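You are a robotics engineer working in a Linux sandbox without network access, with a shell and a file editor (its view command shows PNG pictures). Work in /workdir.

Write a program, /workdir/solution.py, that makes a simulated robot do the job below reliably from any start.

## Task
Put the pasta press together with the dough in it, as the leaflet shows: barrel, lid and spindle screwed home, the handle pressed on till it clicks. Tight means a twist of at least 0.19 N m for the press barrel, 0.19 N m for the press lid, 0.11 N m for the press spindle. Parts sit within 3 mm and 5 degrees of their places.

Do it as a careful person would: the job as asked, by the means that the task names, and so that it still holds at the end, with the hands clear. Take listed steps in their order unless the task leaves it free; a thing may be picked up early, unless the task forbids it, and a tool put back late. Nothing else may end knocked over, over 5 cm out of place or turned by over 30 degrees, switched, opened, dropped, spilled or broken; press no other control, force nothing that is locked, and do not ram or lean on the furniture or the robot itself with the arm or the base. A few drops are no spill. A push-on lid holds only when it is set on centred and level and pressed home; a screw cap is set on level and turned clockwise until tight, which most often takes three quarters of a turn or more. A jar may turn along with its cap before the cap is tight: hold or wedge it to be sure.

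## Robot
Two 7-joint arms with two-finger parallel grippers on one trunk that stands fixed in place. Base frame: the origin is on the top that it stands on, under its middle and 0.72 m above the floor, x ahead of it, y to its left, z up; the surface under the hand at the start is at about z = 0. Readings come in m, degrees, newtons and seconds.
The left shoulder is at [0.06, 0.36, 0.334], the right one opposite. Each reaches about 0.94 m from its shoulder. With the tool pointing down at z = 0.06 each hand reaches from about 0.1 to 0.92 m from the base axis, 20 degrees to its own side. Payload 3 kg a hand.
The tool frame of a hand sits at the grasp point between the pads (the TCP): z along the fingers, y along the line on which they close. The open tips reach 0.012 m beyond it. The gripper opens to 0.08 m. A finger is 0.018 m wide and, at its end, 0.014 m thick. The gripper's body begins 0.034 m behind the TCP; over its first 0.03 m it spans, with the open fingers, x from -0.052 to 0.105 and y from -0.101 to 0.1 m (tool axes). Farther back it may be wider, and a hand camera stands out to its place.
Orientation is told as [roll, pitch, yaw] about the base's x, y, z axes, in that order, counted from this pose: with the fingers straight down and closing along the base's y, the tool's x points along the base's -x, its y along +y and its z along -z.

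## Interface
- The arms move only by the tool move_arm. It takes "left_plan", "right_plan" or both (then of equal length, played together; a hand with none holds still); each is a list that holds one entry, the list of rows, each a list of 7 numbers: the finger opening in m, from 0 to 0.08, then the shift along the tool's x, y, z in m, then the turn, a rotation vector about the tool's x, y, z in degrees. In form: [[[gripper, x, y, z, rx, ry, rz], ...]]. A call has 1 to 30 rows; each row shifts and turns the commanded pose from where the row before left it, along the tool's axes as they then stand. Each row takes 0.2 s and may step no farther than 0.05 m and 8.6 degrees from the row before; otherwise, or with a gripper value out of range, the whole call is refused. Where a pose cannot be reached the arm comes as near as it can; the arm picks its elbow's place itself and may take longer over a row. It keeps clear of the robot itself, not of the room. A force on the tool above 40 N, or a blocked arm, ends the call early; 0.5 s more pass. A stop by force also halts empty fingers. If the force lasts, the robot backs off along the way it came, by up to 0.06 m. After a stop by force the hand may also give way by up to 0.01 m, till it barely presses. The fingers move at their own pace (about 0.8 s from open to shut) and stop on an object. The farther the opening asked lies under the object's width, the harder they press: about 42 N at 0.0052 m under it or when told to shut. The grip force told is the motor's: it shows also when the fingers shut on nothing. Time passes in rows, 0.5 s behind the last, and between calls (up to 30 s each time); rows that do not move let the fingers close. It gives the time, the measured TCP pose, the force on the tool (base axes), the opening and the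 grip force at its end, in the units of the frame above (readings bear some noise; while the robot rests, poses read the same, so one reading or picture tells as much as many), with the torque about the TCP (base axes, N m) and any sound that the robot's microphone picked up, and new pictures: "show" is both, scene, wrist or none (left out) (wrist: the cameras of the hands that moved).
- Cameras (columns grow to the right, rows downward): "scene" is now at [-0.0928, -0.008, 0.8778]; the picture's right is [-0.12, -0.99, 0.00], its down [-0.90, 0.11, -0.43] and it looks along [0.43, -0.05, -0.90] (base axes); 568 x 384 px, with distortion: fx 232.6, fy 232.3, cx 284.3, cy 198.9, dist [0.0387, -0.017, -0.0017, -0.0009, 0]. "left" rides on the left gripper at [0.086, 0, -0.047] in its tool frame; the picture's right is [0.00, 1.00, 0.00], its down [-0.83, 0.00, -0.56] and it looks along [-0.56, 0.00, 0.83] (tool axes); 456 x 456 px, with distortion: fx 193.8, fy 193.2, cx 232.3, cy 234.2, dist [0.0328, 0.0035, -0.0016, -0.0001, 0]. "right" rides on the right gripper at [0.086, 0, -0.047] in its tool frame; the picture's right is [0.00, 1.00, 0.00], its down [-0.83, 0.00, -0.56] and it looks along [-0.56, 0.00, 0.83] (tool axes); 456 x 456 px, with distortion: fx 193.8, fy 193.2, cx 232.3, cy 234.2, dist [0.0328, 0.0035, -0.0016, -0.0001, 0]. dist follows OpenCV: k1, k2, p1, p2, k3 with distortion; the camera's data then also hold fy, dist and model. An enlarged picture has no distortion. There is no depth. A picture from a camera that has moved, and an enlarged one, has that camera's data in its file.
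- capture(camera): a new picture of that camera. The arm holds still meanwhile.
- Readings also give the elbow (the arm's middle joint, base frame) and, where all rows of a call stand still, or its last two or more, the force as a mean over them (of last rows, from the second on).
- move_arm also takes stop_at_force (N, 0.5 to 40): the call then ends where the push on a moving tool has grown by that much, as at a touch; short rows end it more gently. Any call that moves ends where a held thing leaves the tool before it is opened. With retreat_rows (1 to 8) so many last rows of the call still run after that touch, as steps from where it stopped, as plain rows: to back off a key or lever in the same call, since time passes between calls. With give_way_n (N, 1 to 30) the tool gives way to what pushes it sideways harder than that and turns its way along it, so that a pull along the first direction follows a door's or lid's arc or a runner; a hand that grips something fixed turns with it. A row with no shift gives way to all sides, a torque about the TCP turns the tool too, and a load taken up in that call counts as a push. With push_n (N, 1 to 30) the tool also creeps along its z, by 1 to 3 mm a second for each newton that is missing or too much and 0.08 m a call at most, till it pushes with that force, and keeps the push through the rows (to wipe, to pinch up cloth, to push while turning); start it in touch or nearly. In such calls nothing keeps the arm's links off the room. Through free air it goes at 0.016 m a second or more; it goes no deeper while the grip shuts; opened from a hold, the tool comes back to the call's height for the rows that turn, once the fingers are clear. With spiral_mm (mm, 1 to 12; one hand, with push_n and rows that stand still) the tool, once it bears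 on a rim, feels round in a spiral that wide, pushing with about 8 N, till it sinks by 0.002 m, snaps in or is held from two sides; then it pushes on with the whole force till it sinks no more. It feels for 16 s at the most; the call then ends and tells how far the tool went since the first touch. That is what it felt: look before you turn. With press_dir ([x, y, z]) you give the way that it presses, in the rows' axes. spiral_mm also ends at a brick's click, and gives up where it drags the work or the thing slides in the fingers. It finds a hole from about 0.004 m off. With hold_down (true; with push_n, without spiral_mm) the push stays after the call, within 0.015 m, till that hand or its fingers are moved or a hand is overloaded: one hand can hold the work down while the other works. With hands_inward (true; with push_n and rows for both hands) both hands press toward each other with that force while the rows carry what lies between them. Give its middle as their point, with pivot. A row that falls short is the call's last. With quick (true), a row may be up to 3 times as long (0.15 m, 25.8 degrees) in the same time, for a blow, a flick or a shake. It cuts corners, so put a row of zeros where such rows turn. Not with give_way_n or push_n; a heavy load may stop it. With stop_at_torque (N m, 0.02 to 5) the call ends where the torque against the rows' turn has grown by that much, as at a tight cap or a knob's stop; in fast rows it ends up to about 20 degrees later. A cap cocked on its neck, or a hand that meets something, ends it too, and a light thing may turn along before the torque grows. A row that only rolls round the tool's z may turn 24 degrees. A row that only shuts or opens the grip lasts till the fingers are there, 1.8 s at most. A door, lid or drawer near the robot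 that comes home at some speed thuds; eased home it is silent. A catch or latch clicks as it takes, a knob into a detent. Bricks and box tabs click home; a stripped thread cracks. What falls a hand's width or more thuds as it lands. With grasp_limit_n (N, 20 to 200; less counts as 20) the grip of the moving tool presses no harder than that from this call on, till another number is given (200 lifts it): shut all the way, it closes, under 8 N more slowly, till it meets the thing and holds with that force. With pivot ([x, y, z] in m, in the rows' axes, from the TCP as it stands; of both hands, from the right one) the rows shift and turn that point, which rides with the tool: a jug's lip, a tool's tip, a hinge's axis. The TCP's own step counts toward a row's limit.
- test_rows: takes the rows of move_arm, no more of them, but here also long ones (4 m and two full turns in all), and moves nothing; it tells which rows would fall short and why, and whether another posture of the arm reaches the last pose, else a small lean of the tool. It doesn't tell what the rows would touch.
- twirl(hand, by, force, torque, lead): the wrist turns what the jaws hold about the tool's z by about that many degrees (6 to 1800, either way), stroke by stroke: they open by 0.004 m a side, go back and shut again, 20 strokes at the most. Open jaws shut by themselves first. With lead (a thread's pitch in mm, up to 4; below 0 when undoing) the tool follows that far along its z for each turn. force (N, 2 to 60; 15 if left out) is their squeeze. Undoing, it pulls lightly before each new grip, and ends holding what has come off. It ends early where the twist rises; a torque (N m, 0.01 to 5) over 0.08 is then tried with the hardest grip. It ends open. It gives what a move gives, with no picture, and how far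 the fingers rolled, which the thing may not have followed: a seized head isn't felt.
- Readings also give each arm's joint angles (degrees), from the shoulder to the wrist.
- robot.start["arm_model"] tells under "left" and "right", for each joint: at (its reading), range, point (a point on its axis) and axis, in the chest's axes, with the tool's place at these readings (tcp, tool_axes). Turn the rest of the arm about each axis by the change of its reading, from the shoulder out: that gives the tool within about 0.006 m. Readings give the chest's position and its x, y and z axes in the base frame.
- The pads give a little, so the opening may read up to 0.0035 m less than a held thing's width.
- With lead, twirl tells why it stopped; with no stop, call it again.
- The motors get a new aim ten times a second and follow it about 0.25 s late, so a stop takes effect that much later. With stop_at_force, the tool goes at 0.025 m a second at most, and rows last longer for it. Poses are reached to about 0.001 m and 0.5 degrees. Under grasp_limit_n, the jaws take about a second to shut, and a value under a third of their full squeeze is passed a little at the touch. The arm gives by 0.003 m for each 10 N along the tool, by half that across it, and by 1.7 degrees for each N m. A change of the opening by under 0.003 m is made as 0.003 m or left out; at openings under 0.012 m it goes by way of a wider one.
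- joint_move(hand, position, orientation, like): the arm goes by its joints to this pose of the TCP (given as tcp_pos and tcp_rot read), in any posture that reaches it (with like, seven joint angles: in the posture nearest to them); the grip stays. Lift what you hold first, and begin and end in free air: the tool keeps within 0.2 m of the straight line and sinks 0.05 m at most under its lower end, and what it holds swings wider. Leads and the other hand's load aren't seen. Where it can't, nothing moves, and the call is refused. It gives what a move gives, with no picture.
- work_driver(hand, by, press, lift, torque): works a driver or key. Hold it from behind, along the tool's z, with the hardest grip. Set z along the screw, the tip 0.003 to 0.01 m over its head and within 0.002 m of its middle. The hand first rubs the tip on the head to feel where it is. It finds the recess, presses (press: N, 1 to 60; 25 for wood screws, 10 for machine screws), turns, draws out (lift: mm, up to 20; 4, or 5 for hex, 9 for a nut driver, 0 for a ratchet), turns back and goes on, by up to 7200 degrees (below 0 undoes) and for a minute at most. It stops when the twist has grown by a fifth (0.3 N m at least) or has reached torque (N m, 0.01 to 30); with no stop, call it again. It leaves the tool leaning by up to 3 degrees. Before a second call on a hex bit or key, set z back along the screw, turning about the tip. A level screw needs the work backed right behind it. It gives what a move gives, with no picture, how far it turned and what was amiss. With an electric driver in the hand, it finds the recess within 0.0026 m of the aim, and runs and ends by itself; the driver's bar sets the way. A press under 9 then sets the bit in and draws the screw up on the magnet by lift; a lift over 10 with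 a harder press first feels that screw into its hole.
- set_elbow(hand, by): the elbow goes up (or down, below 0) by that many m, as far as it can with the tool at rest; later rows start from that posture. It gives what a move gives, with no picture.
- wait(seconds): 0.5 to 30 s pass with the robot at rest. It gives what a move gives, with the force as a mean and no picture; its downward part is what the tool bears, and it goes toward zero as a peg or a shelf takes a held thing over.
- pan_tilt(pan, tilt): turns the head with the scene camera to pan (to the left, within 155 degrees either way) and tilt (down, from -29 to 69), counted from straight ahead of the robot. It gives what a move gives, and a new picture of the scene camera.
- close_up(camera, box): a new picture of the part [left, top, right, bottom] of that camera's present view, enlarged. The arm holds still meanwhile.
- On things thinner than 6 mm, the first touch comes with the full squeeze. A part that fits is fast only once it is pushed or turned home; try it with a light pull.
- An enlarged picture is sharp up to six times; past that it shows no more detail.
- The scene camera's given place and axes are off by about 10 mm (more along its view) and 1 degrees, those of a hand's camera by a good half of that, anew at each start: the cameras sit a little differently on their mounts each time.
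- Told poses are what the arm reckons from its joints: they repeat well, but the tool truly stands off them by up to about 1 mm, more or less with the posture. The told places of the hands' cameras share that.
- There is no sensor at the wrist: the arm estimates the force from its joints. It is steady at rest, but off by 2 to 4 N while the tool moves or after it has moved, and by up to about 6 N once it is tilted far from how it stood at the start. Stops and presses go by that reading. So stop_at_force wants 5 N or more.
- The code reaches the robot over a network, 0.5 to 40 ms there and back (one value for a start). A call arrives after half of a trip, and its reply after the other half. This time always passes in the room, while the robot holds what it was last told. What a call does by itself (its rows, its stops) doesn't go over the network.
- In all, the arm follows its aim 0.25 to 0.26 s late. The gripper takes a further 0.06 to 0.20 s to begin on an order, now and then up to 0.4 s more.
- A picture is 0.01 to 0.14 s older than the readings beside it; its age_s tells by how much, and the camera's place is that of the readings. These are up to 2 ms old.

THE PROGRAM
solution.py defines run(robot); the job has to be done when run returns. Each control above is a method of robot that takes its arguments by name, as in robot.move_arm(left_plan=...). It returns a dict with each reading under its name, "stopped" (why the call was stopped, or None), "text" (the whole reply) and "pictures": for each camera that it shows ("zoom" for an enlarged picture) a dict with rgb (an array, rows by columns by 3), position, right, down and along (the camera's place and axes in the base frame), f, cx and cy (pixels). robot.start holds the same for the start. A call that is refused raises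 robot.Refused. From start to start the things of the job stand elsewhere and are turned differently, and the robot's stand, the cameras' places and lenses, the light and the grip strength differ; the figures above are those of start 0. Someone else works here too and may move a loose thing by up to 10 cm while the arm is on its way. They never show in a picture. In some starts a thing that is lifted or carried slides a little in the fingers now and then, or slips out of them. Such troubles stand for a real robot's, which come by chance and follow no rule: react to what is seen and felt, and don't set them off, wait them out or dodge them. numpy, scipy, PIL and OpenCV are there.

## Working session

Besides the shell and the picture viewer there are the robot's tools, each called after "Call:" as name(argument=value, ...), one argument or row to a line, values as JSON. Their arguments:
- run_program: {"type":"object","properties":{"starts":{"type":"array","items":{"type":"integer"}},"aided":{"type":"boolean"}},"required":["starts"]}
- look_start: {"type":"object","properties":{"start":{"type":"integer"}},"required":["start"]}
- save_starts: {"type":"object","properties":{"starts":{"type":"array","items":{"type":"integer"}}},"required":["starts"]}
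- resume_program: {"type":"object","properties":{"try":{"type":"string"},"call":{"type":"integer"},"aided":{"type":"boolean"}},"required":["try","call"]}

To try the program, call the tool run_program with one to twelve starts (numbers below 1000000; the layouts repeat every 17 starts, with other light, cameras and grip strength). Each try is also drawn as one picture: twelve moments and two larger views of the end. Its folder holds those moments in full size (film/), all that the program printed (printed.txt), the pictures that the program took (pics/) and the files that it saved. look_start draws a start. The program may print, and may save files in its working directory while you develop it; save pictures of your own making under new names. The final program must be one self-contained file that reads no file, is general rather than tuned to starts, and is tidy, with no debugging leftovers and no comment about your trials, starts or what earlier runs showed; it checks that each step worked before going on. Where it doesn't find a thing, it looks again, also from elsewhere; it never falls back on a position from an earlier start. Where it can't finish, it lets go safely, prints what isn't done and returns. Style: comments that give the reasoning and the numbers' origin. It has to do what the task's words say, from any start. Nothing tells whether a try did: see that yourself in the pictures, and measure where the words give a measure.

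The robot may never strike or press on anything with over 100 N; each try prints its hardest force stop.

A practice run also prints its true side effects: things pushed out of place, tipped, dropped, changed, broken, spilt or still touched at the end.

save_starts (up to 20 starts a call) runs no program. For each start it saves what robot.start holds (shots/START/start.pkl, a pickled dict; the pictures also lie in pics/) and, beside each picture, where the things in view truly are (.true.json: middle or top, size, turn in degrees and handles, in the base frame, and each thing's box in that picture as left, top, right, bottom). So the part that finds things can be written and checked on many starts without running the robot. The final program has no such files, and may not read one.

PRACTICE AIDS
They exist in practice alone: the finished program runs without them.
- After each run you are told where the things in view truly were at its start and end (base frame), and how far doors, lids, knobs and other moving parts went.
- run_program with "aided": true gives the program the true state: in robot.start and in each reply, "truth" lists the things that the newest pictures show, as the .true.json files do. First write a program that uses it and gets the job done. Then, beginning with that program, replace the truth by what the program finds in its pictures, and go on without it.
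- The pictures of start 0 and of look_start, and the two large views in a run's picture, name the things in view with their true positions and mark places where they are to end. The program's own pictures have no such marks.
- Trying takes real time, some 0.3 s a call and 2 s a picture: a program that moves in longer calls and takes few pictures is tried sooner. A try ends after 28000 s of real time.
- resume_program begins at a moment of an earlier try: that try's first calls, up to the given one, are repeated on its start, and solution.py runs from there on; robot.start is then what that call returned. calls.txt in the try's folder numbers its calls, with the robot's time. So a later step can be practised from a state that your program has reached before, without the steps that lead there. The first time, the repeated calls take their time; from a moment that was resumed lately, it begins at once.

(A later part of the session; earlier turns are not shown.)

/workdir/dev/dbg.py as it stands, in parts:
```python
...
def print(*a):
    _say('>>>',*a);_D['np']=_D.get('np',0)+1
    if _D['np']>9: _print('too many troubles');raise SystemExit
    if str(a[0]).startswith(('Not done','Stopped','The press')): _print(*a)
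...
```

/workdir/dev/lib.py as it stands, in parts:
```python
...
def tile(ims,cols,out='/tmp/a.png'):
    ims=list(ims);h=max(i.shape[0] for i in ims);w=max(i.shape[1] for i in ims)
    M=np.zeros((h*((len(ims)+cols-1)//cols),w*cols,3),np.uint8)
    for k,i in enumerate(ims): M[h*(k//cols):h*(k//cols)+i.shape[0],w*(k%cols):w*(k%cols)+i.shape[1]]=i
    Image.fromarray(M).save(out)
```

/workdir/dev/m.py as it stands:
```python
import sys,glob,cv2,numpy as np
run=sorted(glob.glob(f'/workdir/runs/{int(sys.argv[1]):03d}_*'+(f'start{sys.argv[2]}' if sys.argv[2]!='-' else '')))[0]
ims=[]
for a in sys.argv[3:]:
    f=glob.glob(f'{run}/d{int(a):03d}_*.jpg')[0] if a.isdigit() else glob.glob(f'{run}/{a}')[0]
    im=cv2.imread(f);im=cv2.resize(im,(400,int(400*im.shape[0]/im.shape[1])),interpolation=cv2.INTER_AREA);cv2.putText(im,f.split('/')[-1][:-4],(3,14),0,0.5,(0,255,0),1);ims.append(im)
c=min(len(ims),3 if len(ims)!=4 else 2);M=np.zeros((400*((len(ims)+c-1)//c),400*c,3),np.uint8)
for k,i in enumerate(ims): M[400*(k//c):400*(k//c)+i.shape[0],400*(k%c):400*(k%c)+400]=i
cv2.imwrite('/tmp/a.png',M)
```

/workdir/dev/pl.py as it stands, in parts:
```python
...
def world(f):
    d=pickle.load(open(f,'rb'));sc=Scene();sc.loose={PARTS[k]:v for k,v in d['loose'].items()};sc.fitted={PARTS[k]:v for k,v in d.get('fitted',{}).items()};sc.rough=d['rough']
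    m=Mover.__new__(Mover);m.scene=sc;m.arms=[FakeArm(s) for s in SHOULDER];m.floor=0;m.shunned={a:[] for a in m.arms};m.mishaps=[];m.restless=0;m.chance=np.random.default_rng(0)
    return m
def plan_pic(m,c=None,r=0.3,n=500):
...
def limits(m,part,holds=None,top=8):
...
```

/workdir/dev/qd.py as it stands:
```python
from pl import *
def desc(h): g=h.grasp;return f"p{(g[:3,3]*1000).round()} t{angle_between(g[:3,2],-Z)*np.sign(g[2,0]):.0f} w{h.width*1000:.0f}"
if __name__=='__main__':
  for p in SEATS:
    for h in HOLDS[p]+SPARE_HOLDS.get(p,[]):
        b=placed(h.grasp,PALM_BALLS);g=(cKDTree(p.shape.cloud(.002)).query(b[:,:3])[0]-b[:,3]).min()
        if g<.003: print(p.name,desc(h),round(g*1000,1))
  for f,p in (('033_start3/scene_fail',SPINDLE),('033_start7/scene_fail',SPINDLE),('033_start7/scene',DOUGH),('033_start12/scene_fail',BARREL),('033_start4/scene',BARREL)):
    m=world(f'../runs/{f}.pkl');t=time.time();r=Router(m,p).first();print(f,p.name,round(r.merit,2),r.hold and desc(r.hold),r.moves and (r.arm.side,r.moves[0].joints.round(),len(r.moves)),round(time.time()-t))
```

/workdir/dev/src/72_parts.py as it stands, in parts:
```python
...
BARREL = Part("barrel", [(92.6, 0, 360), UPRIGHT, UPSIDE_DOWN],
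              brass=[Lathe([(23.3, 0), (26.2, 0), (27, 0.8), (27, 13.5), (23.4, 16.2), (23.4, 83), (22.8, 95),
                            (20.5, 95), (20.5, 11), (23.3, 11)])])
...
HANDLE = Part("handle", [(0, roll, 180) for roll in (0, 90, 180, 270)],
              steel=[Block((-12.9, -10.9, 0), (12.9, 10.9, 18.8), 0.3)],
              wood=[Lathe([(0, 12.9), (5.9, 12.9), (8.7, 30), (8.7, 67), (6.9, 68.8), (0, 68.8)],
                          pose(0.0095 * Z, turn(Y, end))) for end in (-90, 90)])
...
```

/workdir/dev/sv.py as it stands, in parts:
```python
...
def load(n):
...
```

```bash
cd /workdir/dev; W=220 ./lg 36 3 'hand|>>>|FIRST|NEXT' 60 | tail -32
```

```text
[298] FIRST barrel merit -1.87 left hold p[-3.6 0. 72.7] tilt -65.0 w47 q [63. 38. -2. 99. 16. 68. 22.] seat None 
[324] d022_hand_barrel w 0.77 at [ 0.2092 -0.1174 0.067 ] tilt 92.6 yaw 150 err [-0.9 0.6 -0.2] true 92/-117 hold p[-3.8 0.1 73.2] tilt -65.3 w47 open 0.0461 grip 41.4
[324] NEXT barrel merit -0.23 left hold p[-3.8 0.1 73.2] tilt -65.3 w47 q [ 53. 41. -1. 80. 5. 125. -176.] seat 0.118 [0.3521 0.0075] 
[334] d023_hand_barrel w 0.63 at [ 0.3455 -0.036 0.1554] tilt 0.3 yaw 132 err [ 0.2 1.1 -1.1] true 0/-14 hold p[-3.8 0.2 73.2] tilt -65.4 w47 open 0.0461 grip 40.8
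[338] d025_hand_barrel w 0.64 at [0.3546 0.0073 0.1428] tilt 0.2 yaw 132 err [ 0.5 0.4 -0.7] true 0/-14 hold p[-3.8 0.2 73.2] tilt -65.4 w47 open 0.0461 grip 41.1
[342] d027_hand_barrel w 0.63 at [0.3543 0.0078 0.1218] tilt 0.3 yaw 132 err [ 0.1 1. -0.7] true 0/-14 hold p[-3.8 0.2 73.2] tilt -65.4 w47 open 0.0461 grip 40.8
[345] d029_hand_barrel w 0.64 at [0.3545 0.0081 0.122 ] tilt 0.4 yaw 132 err [ 0.5 0.8 -0.5] true 1/-14 hold p[-3.8 0.2 73.2] tilt -65.4 w47 open 0.0461 grip 41.1
[348] d031_hand_barrel w 0.62 at [0.3542 0.0072 0.1229] tilt 0.2 yaw 132 err [ 0.3 1.3 -0.6] true 0/-14 hold p[-3.8 0.2 73.2] tilt -65.4 w47 open 0.0461 grip 40.7
[351] move_arm {stop_at_force: 6} z 0.179 F [-1.9, 2.3, 2.0] Tz -0.09 w 0.0461 grip 40.8  touch
[352] move_arm {stop_at_force: 6} z 0.1789 F [-2.5, 2.5, 5.7] Tz -0.06 w 0.0461 grip 41.0  touch
[433] twirl {hand: left, by: 1800, force: 35, lead: 2, torque: 0.41} z 0.1829 F [0.2, -1.2, 1.5] Tz -0.04 w 0.0706 grip 0.2 fingers rolled: 950.0 | strokes: 6
[459] twirl {hand: left, by: 1800, force: 35, lead: 2, torque: 0.41} z 0.1827 F [1.7, 0.3, -1.5] Tz -0.19 w 0.0702 grip 0.1 fingers rolled: 122.0 | strokes: 3 | stopped: the twist at the wrist rose to the torque asked fo
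[462] FIRST dough merit -0.50 left hold p[ 0. 0. 46.] tilt 0.0 w35 q [ 11. 13. 21. 140. -10. 28. 25.] seat None 
[490] move_arm {} z 0.0452 F [1.1, -0.4, 2.1] Tz -0.14 w 0.0319 grip 2.0  the held thing left the tool
[492] d036_hand_dough w 0.69 at [0.4705 0.0932 0.0383] tilt 0.5 yaw -15 err [-0.4 -0. -1.7] true 0/-87 hold p[-0.5 0.1 46.2] tilt -0.1 w35 open 0.0319 grip 2.1
[492] NEXT dough merit -0.14 left hold p[-0.5 0.1 46.2] tilt -0.1 w35 q [ 44. -13. 6. 139. 2. 54. 31.] seat 0.195 [0.3542 0.0076] 
[497] d037_hand_dough w 0.71 at [0.3542 0.0074 0.2509] tilt 0.3 yaw -18 err [ 0.2 0.6 -1.1] true 1/-90 hold p[-0.2 0.2 46.1] tilt -0.1 w35 open 0.0319 grip 2.3
[501] d039_hand_dough w 0.71 at [0.3522 0.0078 0.2208] tilt 0.3 yaw -18 err [ 0.2 0.7 -1.2] true 0/-90 hold p[-0. 0.3 46. ] tilt 0.2 w35 open 0.0319 grip 1.7
[504] d041_hand_dough w 0.72 at [0.3525 0.0089 0.1998] tilt 0.3 yaw -19 err [-0.4 0.8 -1.2] true 0/-90 hold p[-0. 0.3 46. ] tilt 0.2 w35 open 0.0319 grip 2.0
[513] FIRST piston merit -0.40 right hold p[ 0. 0. 26.] tilt 0.0 w16 q [ 52. 15. 16. 142. -9. 24. -44.] seat None 
[547] d046_hand_piston w 0.80 at [0.2294 0.0826 0.0388] tilt 0.1 yaw 120 err [ 0.4 -0.4 -0.2] true 0/67 hold p[-0.3 -0.1 25.8] tilt 0.4 w16 open 0.0148 grip 40.4
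[547] NEXT piston merit -0.11 right hold p[-0.3 -0.1 25.8] tilt 0.4 w16 q [ 54. -9. -3. 138. -1. 52. -50.] seat 0.195 [0.3525 0.0084] 
[552] d047_hand_piston w 0.81 at [0.3536 0.009 0.2506] tilt 0.5 yaw 102 err [ 0.5 -1. -0.4] true 0/48 hold p[-0.3 -0. 25.8] tilt 0.5 w16 open 0.0148 grip 40.7
[556] d049_hand_piston w 0.82 at [0.3538 0.0052 0.2202] tilt 0.4 yaw 102 err [-0.2 -0.7 -0.8] true 0/48 hold p[-0.2 -0.1 25.8] tilt 0.4 w16 open 0.0148 grip 41.2
[559] d051_hand_piston w 0.82 at [0.354 0.0049 0.2007] tilt 0.6 yaw 102 err [ 0. -1. -0.3] true 0/48 hold p[-0.1 -0.1 25.7] tilt -0.3 w16 open 0.0148 grip 41.4
[563] d053_hand_piston w 0.81 at [0.3536 0.0062 0.2005] tilt 0.4 yaw 102 err [ 0.5 -0.8 -0.5] true 1/49 hold p[-0.1 -0.1 25.7] tilt -0.4 w16 open 0.0148 grip 41.2
[568] FIRST lid merit -1.55 left hold p[-1.7 0. 15.6] tilt -25.0 w55 q [ 40. 31. 32. 135. 1. -2. -41.] seat None 
[586] >>> lid: the lid is not where it was
[605] FIRST lid merit -1.42 left hold p[ 0. 0. 16.] tilt 0.0 w55 q [ 15. 54. 68. 126. -69. 54. 67.] seat None 
[644] d059_hand_lid w 0.74 at [ 0.1175 -0.1639 0.0388] tilt 0.2 yaw -60 err [-0.6 0.1 -1.1] true 0/-74 hold p[-0.6 0.2 16.4] tilt 0.6 w55 open 0.0544 grip 41.5
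[644] NEXT lid merit -0.61 left hold p[-0.6 0.2 16.4] tilt 0.6 w55 q [ 47. -10. 3. 141. 1. 50. 31.] seat 0.195 [0.3537 0.0062] 
[649] d060_hand_lid w 0.68 at [0.3539 0.0064 0.2502] tilt 0.3 yaw -18 err [-0.2 0.4 -0.7] true 0/-32 hold p[-0.5 0.2 16.3] tilt 0.6 w55 open 0.0544 grip 40.1
```

```bash
cd /workdir/dev; W=220 ./seg 36 3 800 1100 40; W=200 ./seg 36 11 660 760 20
```

```text
[812] d069_locate_spindle w 0.28 at [ 0.4173 -0.0248 0.009 ] tilt 87.7 yaw -40 err [-0.2 -1.1 -5.1] true 95/27
[812] FIRST spindle merit -7.14 right hold p[ 4. 0. 76.] tilt 90.0 w26 q [ -5. 28. 37. 133. -47. 30. -71.] seat None 
[822] d070_locate_spindle w 0.28 at [ 0.4149 -0.0236 0.0068] tilt 90.0 yaw -89 err [-2.2 0.5 -9.1] true 95/27
[827] d071_locate_spindle w 0.23 at [ 0.4122 -0.0193 0.0003] tilt 84.9 yaw -39 err [ -5.5 4.5 -11.6] true 95/27
[827] >>> spindle: the spindle is not where it was
[881] spindle [ 0.4524 -0.0532 0.0103] tilt 84 err [-1.6 -0.2 -5.7] true 95/27
[881] FIRST spindle merit -5.91 right hold p[-3.6 0. 77.2] tilt -65.0 w26 q [-11. 29. 40. 134. 3. 27. 58.] seat None 
[900] d072_locate_spindle w 0.55 at [ 0.4165 -0.0244 0.019 ] tilt 94.8 yaw 143 err [-0.7 -0.1 -0.9] true 95/27
[900] FIRST spindle merit -7.85 right hold p[-5.9 0. 57.7] tilt -65.0 w12 q [-29. 39. 55. 136. 2. 26. 55.] seat None 
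[934] d073_locate_spindle w 0.58 at [ 0.4158 -0.0243 0.0194] tilt 95.1 yaw 143 err [-1.4 -0. -0.8] true 95/27
[938] d074_locate_spindle w 0.49 at [ 0.4163 -0.0243 0.0201] tilt 95.6 yaw 143 err [-1. -0.1 -0.4] true 95/27
[943] grip spindle asked 0.0 open 0.0106 N 40.9
[944] d075_hand_spindle w 0.61 at [ 0.4172 -0.0243 0.0601] tilt 95.9 yaw 78 err [-0.2 -0.1 -0.7] true 95/21 hold p[-7.5 0.2 58. ] tilt -65.3 w12 open 0.0106 grip 41.0
[944] NEXT spindle merit -5.58 right hold p[-7.5 0.2 58. ] tilt -65.3 w12 q [ 44. 29. 22. 124. 10. 38. 55.] seat 0.0 [0.23 0.14] 
[953] d076_hand_spindle w 0.67 at [0.1931 0.1395 0.0584] tilt 83.6 yaw 0 err [-0.4 -0.4 -0.4] true 83/107 hold p[-7.5 0. 57.9] tilt -64.9 w12 open 0.0106 grip 41.6
[957] d077_hand_spindle w 0.65 at [0.1831 0.1403 0.0299] tilt 83.9 yaw 0 err [-0.3 -0.6 -0.1] true 83/107 hold p[-7.5 0.1 57.9] tilt -65.2 w12 open 0.0106 grip 41.3
[960] d078_hand_spindle w 0.61 at [0.1842 0.1395 0.0102] tilt 84.0 yaw 1 err [-0.2 -0.3 -0.9] true 83/107 hold p[-7.5 0.1 57.9] tilt -65.3 w12 open 0.0106 grip 40.9
[964] d079_hand_spindle w 0.57 at [0.183 0.1396 0.0111] tilt 84.2 yaw -5 err [-0.4 -0.2 -0.1] true 84/106 hold p[-7.5 0.1 57.9] tilt -65.3 w12 open 0.0106 grip 40.7
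[966] {saf: 6} z 0.0188 F [0.9, -1.1, 0.1] Tz -0.14 w 0.0106 grip 41.1  touch
[967] {saf: 6} z 0.0189 F [-0.5, 0.3, 0.1] Tz -0.07 w 0.0108 grip 40.4  touch
[967] lowered [-0.4 -0. -0. ] F [-0.5 0.3 0.1]
[970] FIRST spindle merit -3.36 right hold p[ 3.9 0. 76.3] tilt 78.0 w26 q [ 55. 24. 11. 127. 2. 32. -116.] seat None 
[981] d080_locate_spindle w 0.31 at [0.1829 0.141 0.0044] tilt 84.3 yaw 0 err [-0.5 0.3 -1.9] true 84/102
[985] d081_locate_spindle w 0.46 at [0.183 0.1412 0.0047] tilt 84.1 yaw 0 err [-0.4 0.4 -1.4] true 84/102
[993] grip spindle asked 0.0 open 0.0248 N 40.5
[995] d082_hand_spindle w 0.41 at [0.1829 0.1413 0.0443] tilt 84.0 yaw -180 err [-1.5 0.5 -0.8] true 84/102 hold p[ 4. 0. 77.] tilt 78.0 w26 open 0.0248 grip 41.2
[995] NEXT spindle merit -2.79 right hold p[ 4. 0. 77.] tilt 78.0 w26 q [ -0. 32. 10. 119. 36. 99. 22.] seat 0.036 [ 0.3599 -0.1761] 
[1006] d083_hand_spindle w 0.33 at [ 0.403 -0.1596 0.0674] tilt 0.1 yaw -30 err [-0.9 -0.7 -0.7] true 0/-56 hold p[ 3.6 0.1 76.3] tilt 77.8 w26 open 0.0248 grip 40.9
[1006] d084_aim_holder w 0.17 at [ 0.3589 -0.1798 -0.0005] tilt 0.0 yaw 0 err [-1.1 0.2 -0.5] true 0/-90
[1006] >>> spindle: the holder is not where it was
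[1009] NEXT spindle merit -12.39 right hold p[ 3.6 0.1 76.3] tilt 77.8 w26 q [ 15. 11. 15. 158. 2. 6. -32.] seat 0.0 [ 0.45 -0.14] 
[1015] d085_hand_spindle w 0.04 at [ 0.442 -0.084 0.0603] tilt 84.6 yaw 59 err [ 0.4 0.7 -1.3] true 84/-19 hold p[ 3.6 0.1 76.3] tilt 77.8 w26 open 0.0248 grip 40.9
[1015] >>> spindle: cannot make out the spindle in the hand
[1018] NEXT spindle merit -12.30 right hold p[ 3.6 0.1 76.3] tilt 77.8 w26 q [ 15. 11. 15. 158. 2. 6. -32.] seat 0.0 [ 0.45 -0.14] 
[1021] d086_hand_spindle w 0.04 at [ 0.4412 -0.0858 0.0611] tilt 84.1 yaw 59 err [-0.2 -1.1 -0.1] true 84/-19 hold p[ 3.6 0.1 76.3] tilt 77.8 w26 open 0.0248 grip 41.4
[1021] >>> spindle: cannot make out the spindle in the hand
[1024] NEXT spindle merit -12.38 right hold p[ 3.6 0.1 76.3] tilt 77.8 w26 q [ 56. 30. 12. 119. -11. 38. -179.] seat 0.0 [0.23 0.14] 
[1032] d087_hand_spindle w 0.05 at [0.2524 0.089 0.0608] tilt 84.1 yaw -106 err [ 0.5 0. -0.4] true 84/176 hold p[ 3.6 0.1 76.3] tilt 77.8 w26 open 0.0248 grip 40.7
[1032] >>> spindle: cannot make out the spindle in the hand
[1035] NEXT spindle merit -12.25 right hold p[ 3.6 0.1 76.3] tilt 77.8 w26 q [ 56. 30. 12. 119. -11. 38. -179.] seat 0.0 [0.23 0.14] 
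[660] d066_hand_spindle w 0.61 at [ 0.2909 -0.2033 0.0099] tilt 83.9 yaw 151 err [-0.4 -1. -1.1] true 84/-13 hold p[-4.3 0.1 76.7] tilt -77.8 w26 open 0.0249 grip 38.4
[661] {saf: 6} z 0.0176 F [1.3, -0.1, 2.8] Tz 0.23 w 0.0249 grip 37.7  touch
[662] lowered [ 0.2 -0.3 -0.1] F [3.1 0.1 5.6]
[665] FIRST spindle merit -3.74 right hold p[ 3.9 0. 76.3] tilt 78.0 w26 q [ 44. 11. 22. 153. 150. -20. -56.] seat None 
[682] d067_locate_spindle w 0.48 at [ 0.2921 -0.2013 0.0044] tilt 84.4 yaw 147 err [ 0.1 -0.7 -1.1] true 84/48
[688] d068_locate_spindle w 0.44 at [ 0.2928 -0.2017 0.0045] tilt 84.5 yaw 147 err [ 0.8 -1.1 -1. ] true 84/48
[696] grip spindle asked 0.0 open 0.0249 N 38.2
[698] d069_hand_spindle w 0.06 at [ 0.2928 -0.2021 0.0461] tilt 84.7 yaw -33 err [ 0.8 -1.5 -0.6] true 84/48 hold p[ 3.5 0.5 76.4] tilt 77.8 w26 open 0.0249 grip 37.8
[698] >>> spindle: cannot make out the spindle in the hand
[700] NEXT spindle merit -2.75 right hold p[ 3.5 0.5 76.4] tilt 77.8 w26 q [-11. 33. 20. 120. 33. 96. 25.] seat 0.036 [ 0.3604 -0.1786] 
[700] REFUSED joint_move [ 5. -16. 3. 152. 87. 35. 12.] it found no way there; nothing moved
[700] REFUSED joint_move [ 22. -3. 14. 152. 118. 7. -21.] it found no way there; nothing moved
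[709] d070_hand_spindle w 0.38 at [ 0.4044 -0.1635 0.0675] tilt 0.5 yaw -30 err [-0.8 -0.1 -1.6] true 0/4 hold p[ 2.9 0. 76.6] tilt 77.6 w26 open 0.0249 grip 37.7
[709] d071_aim_holder w 0.23 at [ 0.3592 -0.1797 0.0001] tilt 0.0 yaw -0 err [-0.8 0.3 0.1] true 0/-90
[709] >>> spindle: the holder is not where it was
[712] NEXT spindle merit -12.26 right hold p[ 2.9 0. 76.6] tilt 77.6 w26 q [ 58. 28. -0. 120. -0. 38. -182.] seat 0.0 [0.31 0.1 ] 
[722] d072_hand_spindle w 0.10 at [0.3186 0.0454 0.0609] tilt 84.4 yaw -120 err [ 0. -1.2 -1.5] true 84/-39 hold p[ 2.9 0. 76.6] tilt 77.6 w26 open 0.0249 grip 38.0
[722] >>> spindle: cannot make out the spindle in the hand
[725] NEXT spindle merit -12.21 right hold p[ 2.9 0. 76.6] tilt 77.6 w26 q [ 58. 27. 11. 124. -10. 36. -179.] seat 0.0 [0.21 0.12] 
[729] d073_hand_spindle w 0.02 at [0.2331 0.0692 0.0613] tilt 84.3 yaw -104 err [ 0.3 -1.8 -1.1] true 84/-24 hold p[ 2.9 0. 76.6] tilt 77.6 w26 open 0.0249 grip 38.2
```

```bash
cd /workdir/dev; python3 m.py 36 3 69 73 82 83 84 85
```

```text
(no output)
```

View /tmp/a.png

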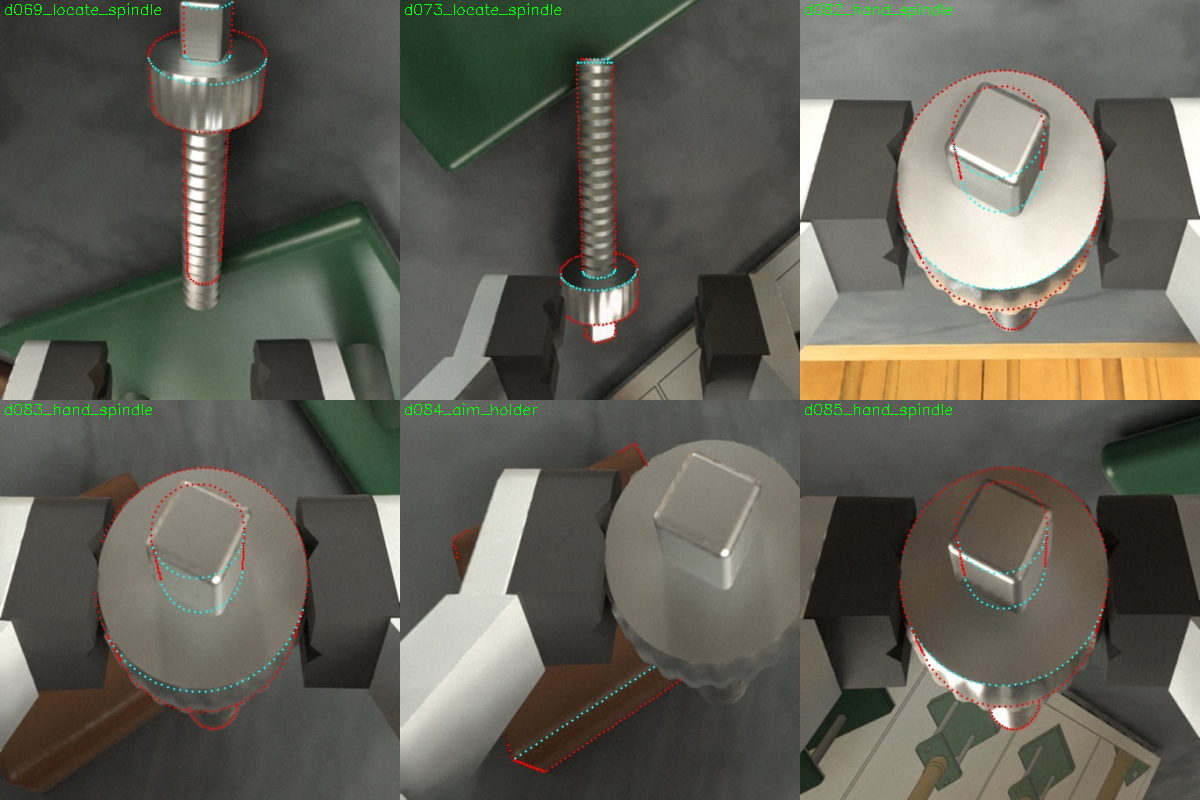

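```bash
cd /workdir/dev; W=230 ./seg 36 6 170 375 22; echo; W=230 ./seg 36 12 140 210 14; echo;  W=230 ./seg 36 13 760 960 30 | grep -v _hand_
```

```text
[172] d002_locate_die w 0.77 at [ 0.1967 -0.3626 -0.0004] tilt 0.2 yaw -0 err [ 0.6 -0.5 -0.4] true 0/-153
[176] grip die asked 0.0 open 0.0372 N 36.3
[178] d003_hand_die w 0.66 at [ 0.1964 -0.3625 0.0398] tilt 0.2 yaw 135 err [ 0.4 -0.4 -0.2] true 0/-153 hold p[-1.4 0. 16.9] tilt -24.9 w38 open 0.0372 grip 36.0
[178] NEXT die merit -4.05 right hold p[-1.4 0. 16.9] tilt -24.9 w38 q [ 14. 32. 2. 112. -0. 61. -179.] seat 0.0 [ 0.55 -0.22] 
[190] d004_hand_die w 0.62 at [ 0.5598 -0.2179 0.051 ] tilt 1.9 yaw -165 err [ 1.1 -0.9 0. ] true 2/-88 hold p[-3.2 -0. 17.7] tilt -23.0 w38 open 0.037 grip 36.3
[194] d005_hand_die w 0.66 at [ 0.5505 -0.2204 0.0252] tilt 0.4 yaw -165 err [ 0.5 -0.5 0.2] true 0/-88 hold p[-3.2 0. 17.7] tilt -22.8 w38 open 0.037 grip 35.5
[197] d006_hand_die w 0.66 at [ 0.5501 -0.2209 0.0022] tilt 0.4 yaw -165 err [1. 0.1 0.2] true 0/-87 hold p[-3.1 0. 20.4] tilt -23.2 w38 open 0.0367 grip 35.9
[200] d007_hand_die w 0.68 at [ 0.5508 -0.2197 0.0027] tilt 2.9 yaw -165 err [ 0.4 -0.8 -0.3] true 3/-87 hold p[-3.5 0.1 22.2] tilt -25.7 w38 open 0.0367 grip 35.9
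[203] d008_hand_die w 0.68 at [ 0.5499 -0.2206 0.0049] tilt 0.4 yaw -165 err [ 0.9 -0.5 -0.1] true 0/-87 hold p[-3.6 0.1 22.2] tilt -25.5 w38 open 0.0367 grip 36.8
[205] {saf: 6} z 0.0222 F [1.0, -1.6, 2.1] Tz 0.07 w 0.0367 grip 35.8  touch
[206] {saf: 6} z 0.0223 F [1.3, -1.0, 1.4] Tz 0.08 w 0.0367 grip 36.1  touch
[206] lowered [-0.1 0.1 0.1] F [ 1.3 -1. 1.4]
[209] FIRST die merit -1.35 right hold p[ 0. 0. 17.5] tilt 0.0 w38 q [ 16. 19. 0. 135. -0. 26. -134.] seat None 
[213] d009_locate_die w 0.73 at [ 0.5502 -0.22 0. ] tilt 0.1 yaw -165 err [ 0.2 -0. 0. ] true 0/-87
[216] d010_locate_die w 0.78 at [ 0.5501 -0.22 0.0003] tilt 0.1 yaw -165 err [ 0.1 -0. 0.3] true 0/-87
[220] grip die asked 0.0 open 0.037 N 36.2
[222] d011_hand_die w 0.82 at [ 0.5496 -0.2198 0.0402] tilt 0.1 yaw 150 err [ 0.6 -0.8 0.2] true 0/-87 hold p[ 0. -0. 17.6] tilt 0.2 w38 open 0.037 grip 36.0
[222] NEXT die merit -1.18 right hold p[ 0. -0. 17.6] tilt 0.2 w38 q [ -21. -14. -2. 160. -1. 34. -119.] seat 0.11 [ 0.4057 -0.5063] 
[226] d012_hand_die w 0.79 at [ 0.4053 -0.5067 0.1605] tilt 0.4 yaw 98 err [ 0.3 -0.7 -0.5] true 0/-139 hold p[-0. -0. 22.2] tilt -0.3 w38 open 0.0367 grip 34.8
[226] d013_aim_ring w 0.69 at [ 0.4065 -0.505 0.0001] tilt 0.0 yaw 7 err [-0.5 -1. 0.1] true 0/7
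[230] d014_hand_die w 0.77 at [ 0.4063 -0.5061 0.135 ] tilt 0.2 yaw 97 err [ 0.3 -1.1 -0. ] true 0/-140 hold p[ 0. -0. 22.2] tilt -0.4 w38 open 0.0367 grip 34.7
[230] d015_aim_ring w 0.70 at [ 0.4069 -0.505 0.0002] tilt 0.0 yaw 7 err [-0.1 -1. 0.2] true 0/7

[143] d008_hand_die w 0.52 at [0.4172 0.0712 0.1156] tilt 0.1 yaw -9 err [-0.8 0.2 -0.4] true 1/71 hold p[-0.3 -0. 17.6] tilt 0.5 w38 open 0.0371 grip 28.7
[143] d009_aim_ring w 0.69 at [0.4165 0.0715 0.0002] tilt 0.0 yaw 82 err [-0.5 -0.5 0.2] true 0/-99
[146] d010_hand_die w 0.44 at [0.4153 0.0721 0.1156] tilt 0.2 yaw -8 err [-0.7 0.1 -0.4] true 0/71 hold p[-0.3 -0. 17.7] tilt 0.5 w38 open 0.0371 grip 29.1
[146] d011_aim_ring w 0.68 at [0.4159 0.0717 0.0002] tilt 0.0 yaw 82 err [-1.1 -0.3 0.2] true 0/-99
[150] d012_hand_die w 0.52 at [0.4154 0.0718 0.1158] tilt 0.2 yaw -8 err [-0.7 -0.2 -0.2] true 0/71 hold p[-0.3 -0. 17.7] tilt 0.5 w38 open 0.0371 grip 29.6
[150] d013_aim_ring w 0.67 at [0.416 0.0716 0.0003] tilt 0.0 yaw 82 err [-1. -0.4 0.3] true 0/-99
[155] lowered [ 0.4 0.4 -0.5] F [ 1.2 -2.2 -0.6]
[158] d014_in_press_die w 0.63 at [0.4172 0.0708 0.1014] tilt 0.5 yaw 82 err [ 0.1 -0.2 -0.6] true 0/71
[158] FIRST barrel merit -2.31 left hold p[-2.5 0. 76.7] tilt -55.0 w47 q [-135. 78. -75. 167. 63. 90. -95.] seat None 
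[182] d015_locate_barrel w 0.74 at [0.1131 0.2412 0.0277] tilt 92.6 yaw 28 err [ 1. 0.3 -0.5] true 93/-153
[188] >>> barrel: the left arm falls short
[190] FIRST barrel merit -2.42 left hold p[-2.5 0. 76.7] tilt -55.0 w47 q [-136. 77. -75. 168. 63. 89. -95.] seat None 
[203] d016_locate_barrel w 0.73 at [0.1131 0.2409 0.0277] tilt 92.7 yaw 28 err [ 1. 0. -0.6] true 93/-153
[208] >>> barrel: the left arm falls short

[777] d078_locate_spindle w 0.54 at [0.3893 0.1141 0.005 ] tilt 84.4 yaw -27 err [ 0.8 0.3 -0.4] true 84/-108
[781] d079_locate_spindle w 0.58 at [0.3891 0.1141 0.0054] tilt 84.6 yaw -27 err [ 0.6 0.2 -0.2] true 84/-108
[789] grip spindle asked 0.0 open 0.0251 N 36.0
[790] NEXT spindle merit -12.16 right hold p[-3.8 -0. 76. ] tilt -77.6 w26 q [ 60. 37. -4. 106. -6. 39. -74.] seat 0.0 [0.45 0.14] 
[801] >>> spindle: the right arm falls short
[804] NEXT spindle merit -12.10 right hold p[-3.8 0. 76.1] tilt -77.6 w26 q [ 64. 32. -1. 114. -8. 37. -50.] seat 0.0 [0.35 0.14] 
[816] lowered [ 0.5 0.2 -0.8] F [1.6 0.3 4.2]
[818] FIRST spindle merit -12.31 right hold p[-3.6 0. 77.2] tilt -65.0 w26 q [ 65. 36. 3. 104. -21. 54. -38.] seat None 
[851] d086_locate_spindle w 0.59 at [0.3746 0.0997 0.0055] tilt 84.3 yaw 120 err [-0. -0.1 0.1] true 84/-141
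[857] d087_locate_spindle w 0.56 at [0.3743 0.0997 0.0057] tilt 84.6 yaw 120 err [-0.2 0. 0.1] true 84/-141
[864] grip spindle asked 0.0 open 0.0251 N 36.2
[865] NEXT spindle merit -12.11 right hold p[-3.9 0. 77.2] tilt -64.9 w26 q [ 64. 39. 1. 101. -16. 57. -29.] seat 0.0 [0.35 0.14] 
[880] {saf: 6} z 0.0167 F [0.5, -0.4, 0.5] Tz -0.13 w 0.0251 grip 36.1 stops so far: 1, the hardest at 45 N |  touch
[881] {saf: 6} z 0.0167 F [0.5, -0.6, 1.1] Tz -0.16 w 0.0251 grip 36.0 stops so far: 1, the hardest at 45 N |  touch
[881] lowered [-0.1 -0.4 -0.6] F [ 0.5 -0.6 1.1]
[884] FIRST spindle merit -12.28 right hold p[-3.6 0. 77.2] tilt -65.0 w26 q [ 58. 39. 9. 98. -20. 60. -26.] seat None 
[916] d093_locate_spindle w 0.55 at [0.3605 0.0938 0.0053] tilt 84.1 yaw 106 err [-2.3 -1.4 0.2] true 84/-156
[919] d094_locate_spindle w 0.55 at [0.362 0.0946 0.0054] tilt 84.4 yaw 105 err [-0.1 -0.4 -0. ] true 84/-156
[924] grip spindle asked 0.0 open 0.0251 N 35.6
```

```bash
cd /workdir/dev; W=230 ./seg 36 6 260 415 22; ls ../runs/036_start12 | grep -v '^d0'; grep -n "18[0-9]\.[0-9]" ../runs/036_start12/calls.txt | head -14 | cut -c1-260
```

```text
[273] REFUSED joint_move [-81. -18. 155. 162. 156. -24. 100.] it found no way there; nothing moved
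[274] REFUSED joint_move [-81. -18. 155. 162. 156. -24. 100.] it found no way there; nothing moved
[275] REFUSED joint_move [-81. -18. 155. 162. 156. -24. 100.] it found no way there; nothing moved
[276] REFUSED joint_move [-81. -18. 155. 162. 156. -24. 100.] it found no way there; nothing moved
[287] REFUSED joint_move [ -38. -31. 98. 165. -152. -24. 34.] it found no way there; nothing moved
[289] REFUSED joint_move [ -38. -31. 98. 165. -152. -24. 34.] it found no way there; nothing moved
[289] REFUSED joint_move [ -41. -31. 96. 163. -138. -23. 41.] it found no way there; nothing moved
[290] REFUSED joint_move [ -41. -31. 96. 163. -138. -23. 41.] it found no way there; nothing moved
[298] REFUSED joint_move [-75. -13. 150. 167. 151. -19. 106.] it found no way there; nothing moved
[300] REFUSED joint_move [-75. -13. 150. 167. 151. -19. 106.] it found no way there; nothing moved
[301] REFUSED joint_move [-75. -13. 150. 167. 151. -19. 106.] it found no way there; nothing moved
[302] REFUSED joint_move [-75. -13. 150. 167. 151. -19. 106.] it found no way there; nothing moved
[317] d019_locate_barrel w 0.82 at [ 0.2401 -0.282 0.0275] tilt 92.8 yaw -4 err [ 0.7 -0.8 -0.9] true 93/176
[321] >>> barrel: the right arm falls short
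[323] FIRST barrel merit -3.83 right hold p[-4.9 0. 50.9] tilt -80.0 w47 q [ 84. 16. -6. 159. 151. -30. 109.] seat None 
[369] d020_locate_barrel w 0.83 at [ 0.2397 -0.2812 0.0275] tilt 92.7 yaw -6 err [ 0.3 -0.1 -0.8] true 93/176
[374] >>> barrel: the right arm falls short
[375] FIRST barrel merit -3.73 right hold p[-4.9 0. 50.9] tilt -80.0 w47 q [ 84. 16. -5. 159. 151. -30. 109.] seat None 
[408] d021_locate_barrel w 0.84 at [ 0.2396 -0.2811 0.0276] tilt 92.7 yaw -3 err [ 0.2 0. -0.6] true 93/176
[412] >>> barrel: the right arm falls short
[414] FIRST barrel merit -3.56 right hold p[-4.9 0. 50.9] tilt -80.0 w47 q [ 84. 16. -5. 159. 151. -30. 109.] seat None 
calls.txt
film
film.png
log.txt
pics
printed.txt
scene.pkl
solution.py
133:133 180.5 s joint_move
134:134 182.5 s joint_move
135:135 182.5 s close_up
136:136 184.9 s move_arm
137:137 185.6 s move_arm
138:138 186.3 s move_arm
139:139 187.1 s move_arm
140:140 187.8 s move_arm
141:141 189.9 s move_arm
```

```bash
cd /workdir/dev; cat > q.py <<'E'
from qd import *
ims=[]
for f,p in (('036_start12/scene',BARREL),('036_start6/scene',BARREL),('036_start4/scene_fail',BARREL),('036_start9/scene_fail',HANDLE)):
    m=world(f'../runs/{f}.pkl');print(f,m.scene.loose[p][:3,3]);limits(m,p,top=7);ims.append(plan_pic(m,m.scene.loose[p][:2,3],.3,450))
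tile(ims,2)
E
timeout 500 ./py q.py
```

```text
036_start12/scene [0.1109 0.2401 0.0274]
right tilt 80 h51 roll 24 hand 3 things/table/post/bases/other/self/fore [ 40 101  20  95  84 158 117] q [  64   40   17  117 -112    4 -200]
right tilt -80 h51 roll -24 hand 3 things/table/post/bases/other/self/fore [ 40 101  20  95  84 158 112] q [  64   40   17  117 -112    4  -20]
left tilt -62 h86 roll -12 hand 2 things/table/post/bases/other/self/fore [ 40  92  31 104 291  52  97] q [-133   82  -63  168   83   87  -92]
left tilt 62 h86 roll 12 hand 2 things/table/post/bases/other/self/fore [ 40  92  31 104 291  52  85] q [-133   82  -63  168   83   87   88]
right tilt -62 h86 roll -12 hand 1 things/table/post/bases/other/self/fore [ 40  92  22 100  19 183 129] q [ 138   57  -46  100 -156  -19   67]
right tilt 62 h86 roll 12 hand 1 things/table/post/bases/other/self/fore [ 40  92  22 100  19 183 128] q [ -42  -57  134  100 -156  -19 -113]
left tilt -55 h77 roll -12 hand -0 things/table/post/bases/other/self/fore [ 40  83  40  77 300  56  92] q [-126   96  -59  165   84  101  -92]
036_start6/scene [ 0.2376 -0.2828  0.0274]
left tilt -110 h5 roll -0 hand 27 things/table/post/bases/other/self/fore [ 40 113 204 116  43 199 116] q [ 28  69  55  89 -43  57 -92]
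left tilt 110 h5 roll 0 hand 27 things/table/post/bases/other/self/fore [ 40 113 204 116  43 199 106] q [ 28  69  55  89 -43  57  88]
left tilt 135 h5 roll 12 hand 23 things/table/post/bases/other/self/fore [ 40  78  54 149  48 209 102] q [66 65  0 63 32 85 55]
right tilt 135 h5 roll 12 hand 23 things/table/post/bases/other/self/fore [ 40  78  42 149 229  61  92] q [ 82  33 -58 160  57  66 -38]
left tilt 135 h5 roll 0 hand 22 things/table/post/bases/other/self/fore [ 40  81  60 155  55 208 113] q [63 58  4 75 35 73 43]
right tilt 135 h5 roll 0 hand 22 things/table/post/bases/other/self/fore [ 40  81  63 155 248  70 110] q [ 81  28 -54 160  47  59 -20]
left tilt -105 h29 roll -0 hand 22 things/table/post/bases/other/self/fore [ 40 114 178  85  36 197 112] q [ 27  70  59  93 -54  57 -83]
036_start4/scene_fail [0.0669 0.0823 0.0273]
036_start9/scene_fail [ 0.4791 -0.1326  0.0012]
```

View /tmp/a.png

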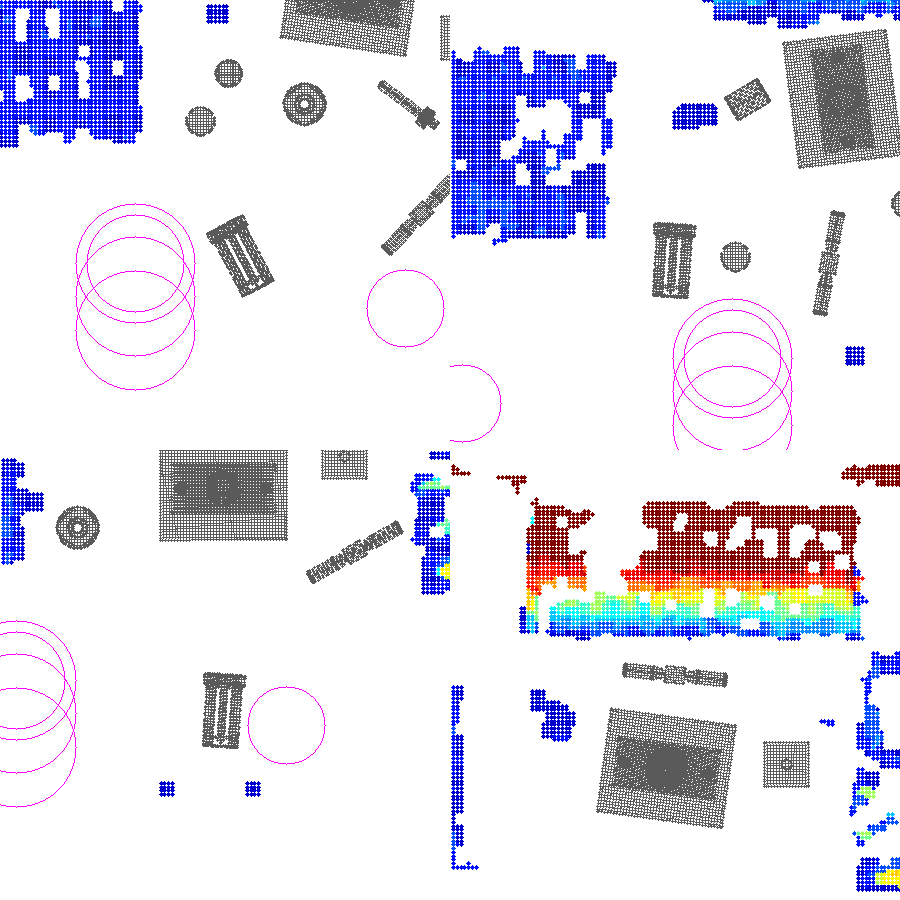

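```bash
cd /workdir/dev; grep -E "^\[[0-9]+ c[0-9]+\]     handle" ../runs/036_start9/log.txt | head -2; W=200 ./seg 36 0 395 530 20; W=200 ./seg 36 4 150 190 8; ls ../runs/036_start9/film | tail -3; python3 m.py 36 9 'film/*11*' ; cp /tmp/a.png /tmp/b.png; ls ../runs/036_start0 | grep lid | grep jpg | head -8
```

```text
[112 c65]     handle [ 0.4791 -0.13    0.0091] tilt 0 err [-0.9  1.  -0.9] true 0/-96
[815 c144]     handle [ 0.4797 -0.1343  0.0091] tilt 180 err [-0.3 -3.3 -0.9] true 0/-96
[410] d049_locate_lid w 0.75 at [ 0.2191 -0.2289 0.0001] tilt 0.2 yaw 0 err [ 1.1 -0.9 0.2] true 0/100
[416] d050_locate_lid w 0.77 at [ 0.2191 -0.2288 0.0003] tilt 0.3 yaw 0 err [ 1.2 -0.7 0.4] true 0/100
[424] grip lid asked 0.0 open 0.0548 N 41.9
[425] d051_hand_lid w 0.78 at [ 0.2202 -0.229 0.0398] tilt 0.2 yaw 82 err [ 1.3 -1. -0.1] true 0/100 hold p[ 1.7 0.2 16.7] tilt 25.3 w55 open 0.0548 grip 41.5
[425] NEXT lid merit -0.70 left hold p[ 1.7 0.2 16.7] tilt 25.3 w55 q [ 49. 17. 2. 104. -9. 83. -17.] seat 0.195 [ 0.3879 -0.0372] 
[431] joint_move {hand: left} z 0.2453 F [0.2, 3.5, -0.7] Tz -0.25 w 0.0447 grip 0.0 heard: thud | stopped (left hand): the held thing left the tool
[431] >>> lid: the lid has slipped out of the fingers
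[450] lid [ 0.2257 -0.3408 0.028 ] tilt 120 err [-3.3 -2.8 -9. ] true 119/26
[450] FIRST lid merit -8.32 right hold p[-4.2 0. 2.8] tilt -135.0 w55 q [ -26. 7. 1. 164. -150. -23. -2.] seat None 
[480] d052_locate_lid w 0.45 at [ 0.2302 -0.3385 0.0345] tilt 132.4 yaw -61 err [ -4.8 10.7 -14. ] true 119/26
[480] FIRST lid merit -7.71 right hold p[-4.2 0. 2.8] tilt -135.0 w55 q [ -2. 7. -14. 161. -155. -25. 13.] seat None 
[511] REFUSED joint_move [ -2. 7. -14. 161. -155. -25. 13.] it found no way there; nothing moved
[512] REFUSED joint_move [ -2. 7. -14. 161. -155. -25. 13.] it found no way there; nothing moved
[512] REFUSED joint_move [ -8. 7. -10. 162. -154. -25. 10.] it found no way there; nothing moved
[513] d053_locate_lid w 0.46 at [ 0.2353 -0.3449 0.0342] tilt 91.7 yaw -47 err [-5.6 5.3 -3.3] true 119/26
[516] {saf: 10} z 0.0875 F [0.8, -0.3, 2.3] Tz 0.18 w 0.0711 grip 0.2  touch
[520] d054_locate_lid w 0.58 at [ 0.2381 -0.3508 0.0448] tilt 119.4 yaw -54 err [ 0.9 -0.4 -0.6] true 119/26
[521] {saf: 10} z 0.0763 F [0.2, -0.6, 2.1] Tz 0.14 w 0.0711 grip 0.1  touch
[522] >>> lid: the fingers met something on the way to the lid
[524] FIRST lid merit -8.73 left hold p[-4.2 0. 2.8] tilt -135.0 w55 q [ 42. 71. 49. 61. -17. 75. -182.] seat None 
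[150] lowered [-0. 0.3 0.1] F [ 2.2 0.5 -2.2]
[152] d012_in_press_die w 0.78 at [0.3162 0.0845 0.1017] tilt 0.4 yaw 90 err [ 0.1 0.5 -0.3] true 0/115
[152] FIRST barrel merit -1.83 right hold p[-4.9 0. 50.9] tilt -80.0 w47 q [ 49. 23. 28. 129. -4. 56. -44.] seat None 
[169] d013_locate_barrel w 0.69 at [0.1687 0.0308 0.0273] tilt 92.9 yaw -58 err [ 0. -0.3 -1.1] true 93/123
[174] d014_locate_barrel w 0.68 at [0.1687 0.0309 0.0276] tilt 92.8 yaw -58 err [ 0.1 -0.2 -0.8] true 93/123
[180] grip barrel asked 0.0 open 0.0466 N 41.1
[182] d015_hand_barrel w 0.66 at [0.1672 0.0303 0.0676] tilt 92.9 yaw -141 err [-0.3 0.3 0.2] true 93/164 hold p[-8.2 0.1 50.6] tilt -79.9 w47 open 0.0466 grip 41.0
[182] NEXT barrel merit -0.39 right hold p[-8.2 0.1 50.6] tilt -79.9 w47 q [ 10. 36. 28. 109. 41. 97. -143.] seat 0.118 [0.3159 0.0843] 
09_728s.png
10_1031s.png
11_1162s.png
d049_locate_lid.jpg
d050_locate_lid.jpg
d051_hand_lid.jpg
d052_locate_lid.jpg
d053_locate_lid.jpg
d054_locate_lid.jpg
d055_locate_lid.jpg
d056_locate_lid.jpg
```

```bash
cd /workdir/dev; python3 m.py 36 0 52 54 56 'film/11*' '../036_start9/film/11*' '../036_start4/film/11*'; W=200 ./seg 36 0 524 900 40 | grep -E "FIRST|touch|locate" | head -16
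```

```text
[524] FIRST lid merit -8.73 left hold p[-4.2 0. 2.8] tilt -135.0 w55 q [ 42. 71. 49. 61. -17. 75. -182.] seat None 
[570] d055_locate_lid w 0.49 at [ 0.2385 -0.352 0.037 ] tilt 89.5 yaw 123 err [1.1 0.9 0.1] true 119/26
[572] {saf: 10} z 0.0984 F [-1.7, 2.2, 0.3] Tz 0.05 w 0.0716 grip 0.1  touch
[574] {saf: 10} z 0.0981 F [-2.9, 1.7, 1.4] Tz 0.06 w 0.0713 grip 0.0  touch
[577] FIRST lid merit -10.27 right hold p[-4.2 0. 2.8] tilt -135.0 w55 q [-82. 22. 80. 160. 157. -26. 76.] seat None 
[622] d056_locate_lid w 0.52 at [ 0.2336 -0.3441 0.0416] tilt 131.0 yaw -43 err [-4.7 2.8 -6.7] true 119/26
[625] {saf: 10} z 0.0798 F [-1.0, -0.1, 3.6] Tz 0.17 w 0.0711 grip 0.4  touch
[626] {saf: 10} z 0.079 F [0.8, 0.2, 3.5] Tz 0.12 w 0.0711 grip 0.3  touch
[630] d057_locate_lid w 0.53 at [ 0.2381 -0.3506 0.0445] tilt 119.3 yaw -54 err [ 0.7 -0.3 -0.8] true 119/26
[631] {saf: 10} z 0.0784 F [1.8, 0.7, 4.5] Tz 0.15 w 0.0713 grip 0.8  touch
[634] FIRST lid merit -11.39 left hold p[-4.2 0. 2.8] tilt -135.0 w55 q [ 42. 70. 48. 61. -16. 75. -182.] seat None 
[678] d058_locate_lid w 0.48 at [ 0.2372 -0.3513 0.0367] tilt 92.4 yaw -60 err [-0.4 1.5 -1. ] true 119/27
[680] {saf: 10} z 0.0984 F [-0.3, 2.3, 2.1] Tz 0.23 w 0.0713 grip 0.1  touch
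[682] {saf: 10} z 0.0979 F [-1.4, 4.1, 3.2] Tz -0.14 w 0.0713 grip 0.0  touch
[684] FIRST lid merit -12.85 left hold p[-4.2 0. 2.8] tilt -135.0 w55 q [ 40. 77. 57. 52. -27. 81. -182.] seat None 
[716] d059_locate_lid w 0.47 at [ 0.2374 -0.3404 0.036 ] tilt 91.3 yaw -15 err [-8. 2.4 -1.4] true 119/27
```

View /tmp/a.png

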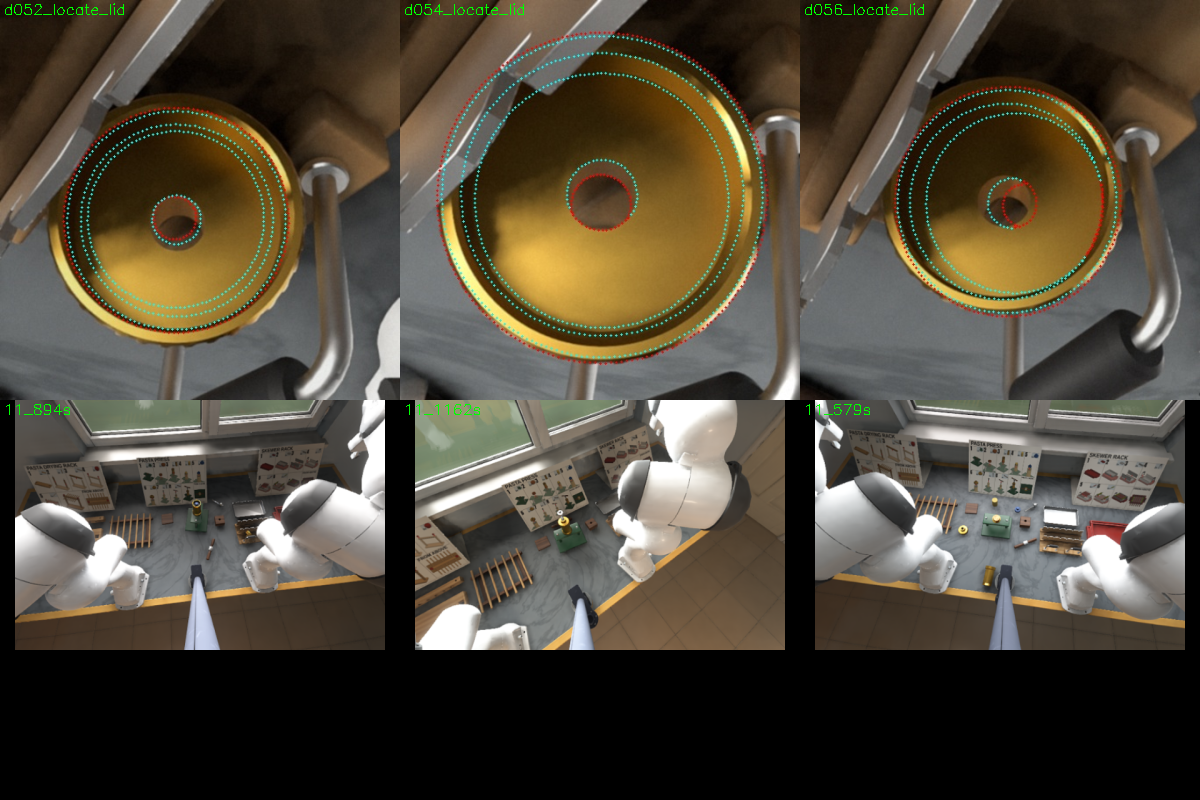

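```bash
cd /workdir/dev; cat build.sh; python3 - <<'E'
import json
for t in json.load(open('/workdir/shots/0/'+[f for f in __import__('os').listdir('/workdir/shots/0') if f.endswith('true.json')][0])) if any(f.endswith('true.json') for f in __import__('os').listdir('/workdir/shots/0')) else json.load(open('/workdir/shots/0/pics/000_scene.true.json')):
    print({k:v for k,v in t.items() if k in('name','centre','size','yaw','tilt')})
E
```

```text
#!/bin/bash
cd /workdir/dev; cat src/*.py "$@" > ../solution.py; python3 -m pyflakes ../solution.py 2>/dev/null; python3 -c "import runpy;runpy.run_path('../solution.py')"Traceback (most recent call last):
  File "<stdin>", line 3, in <module>
AttributeError: 'str' object has no attribute 'items'
```

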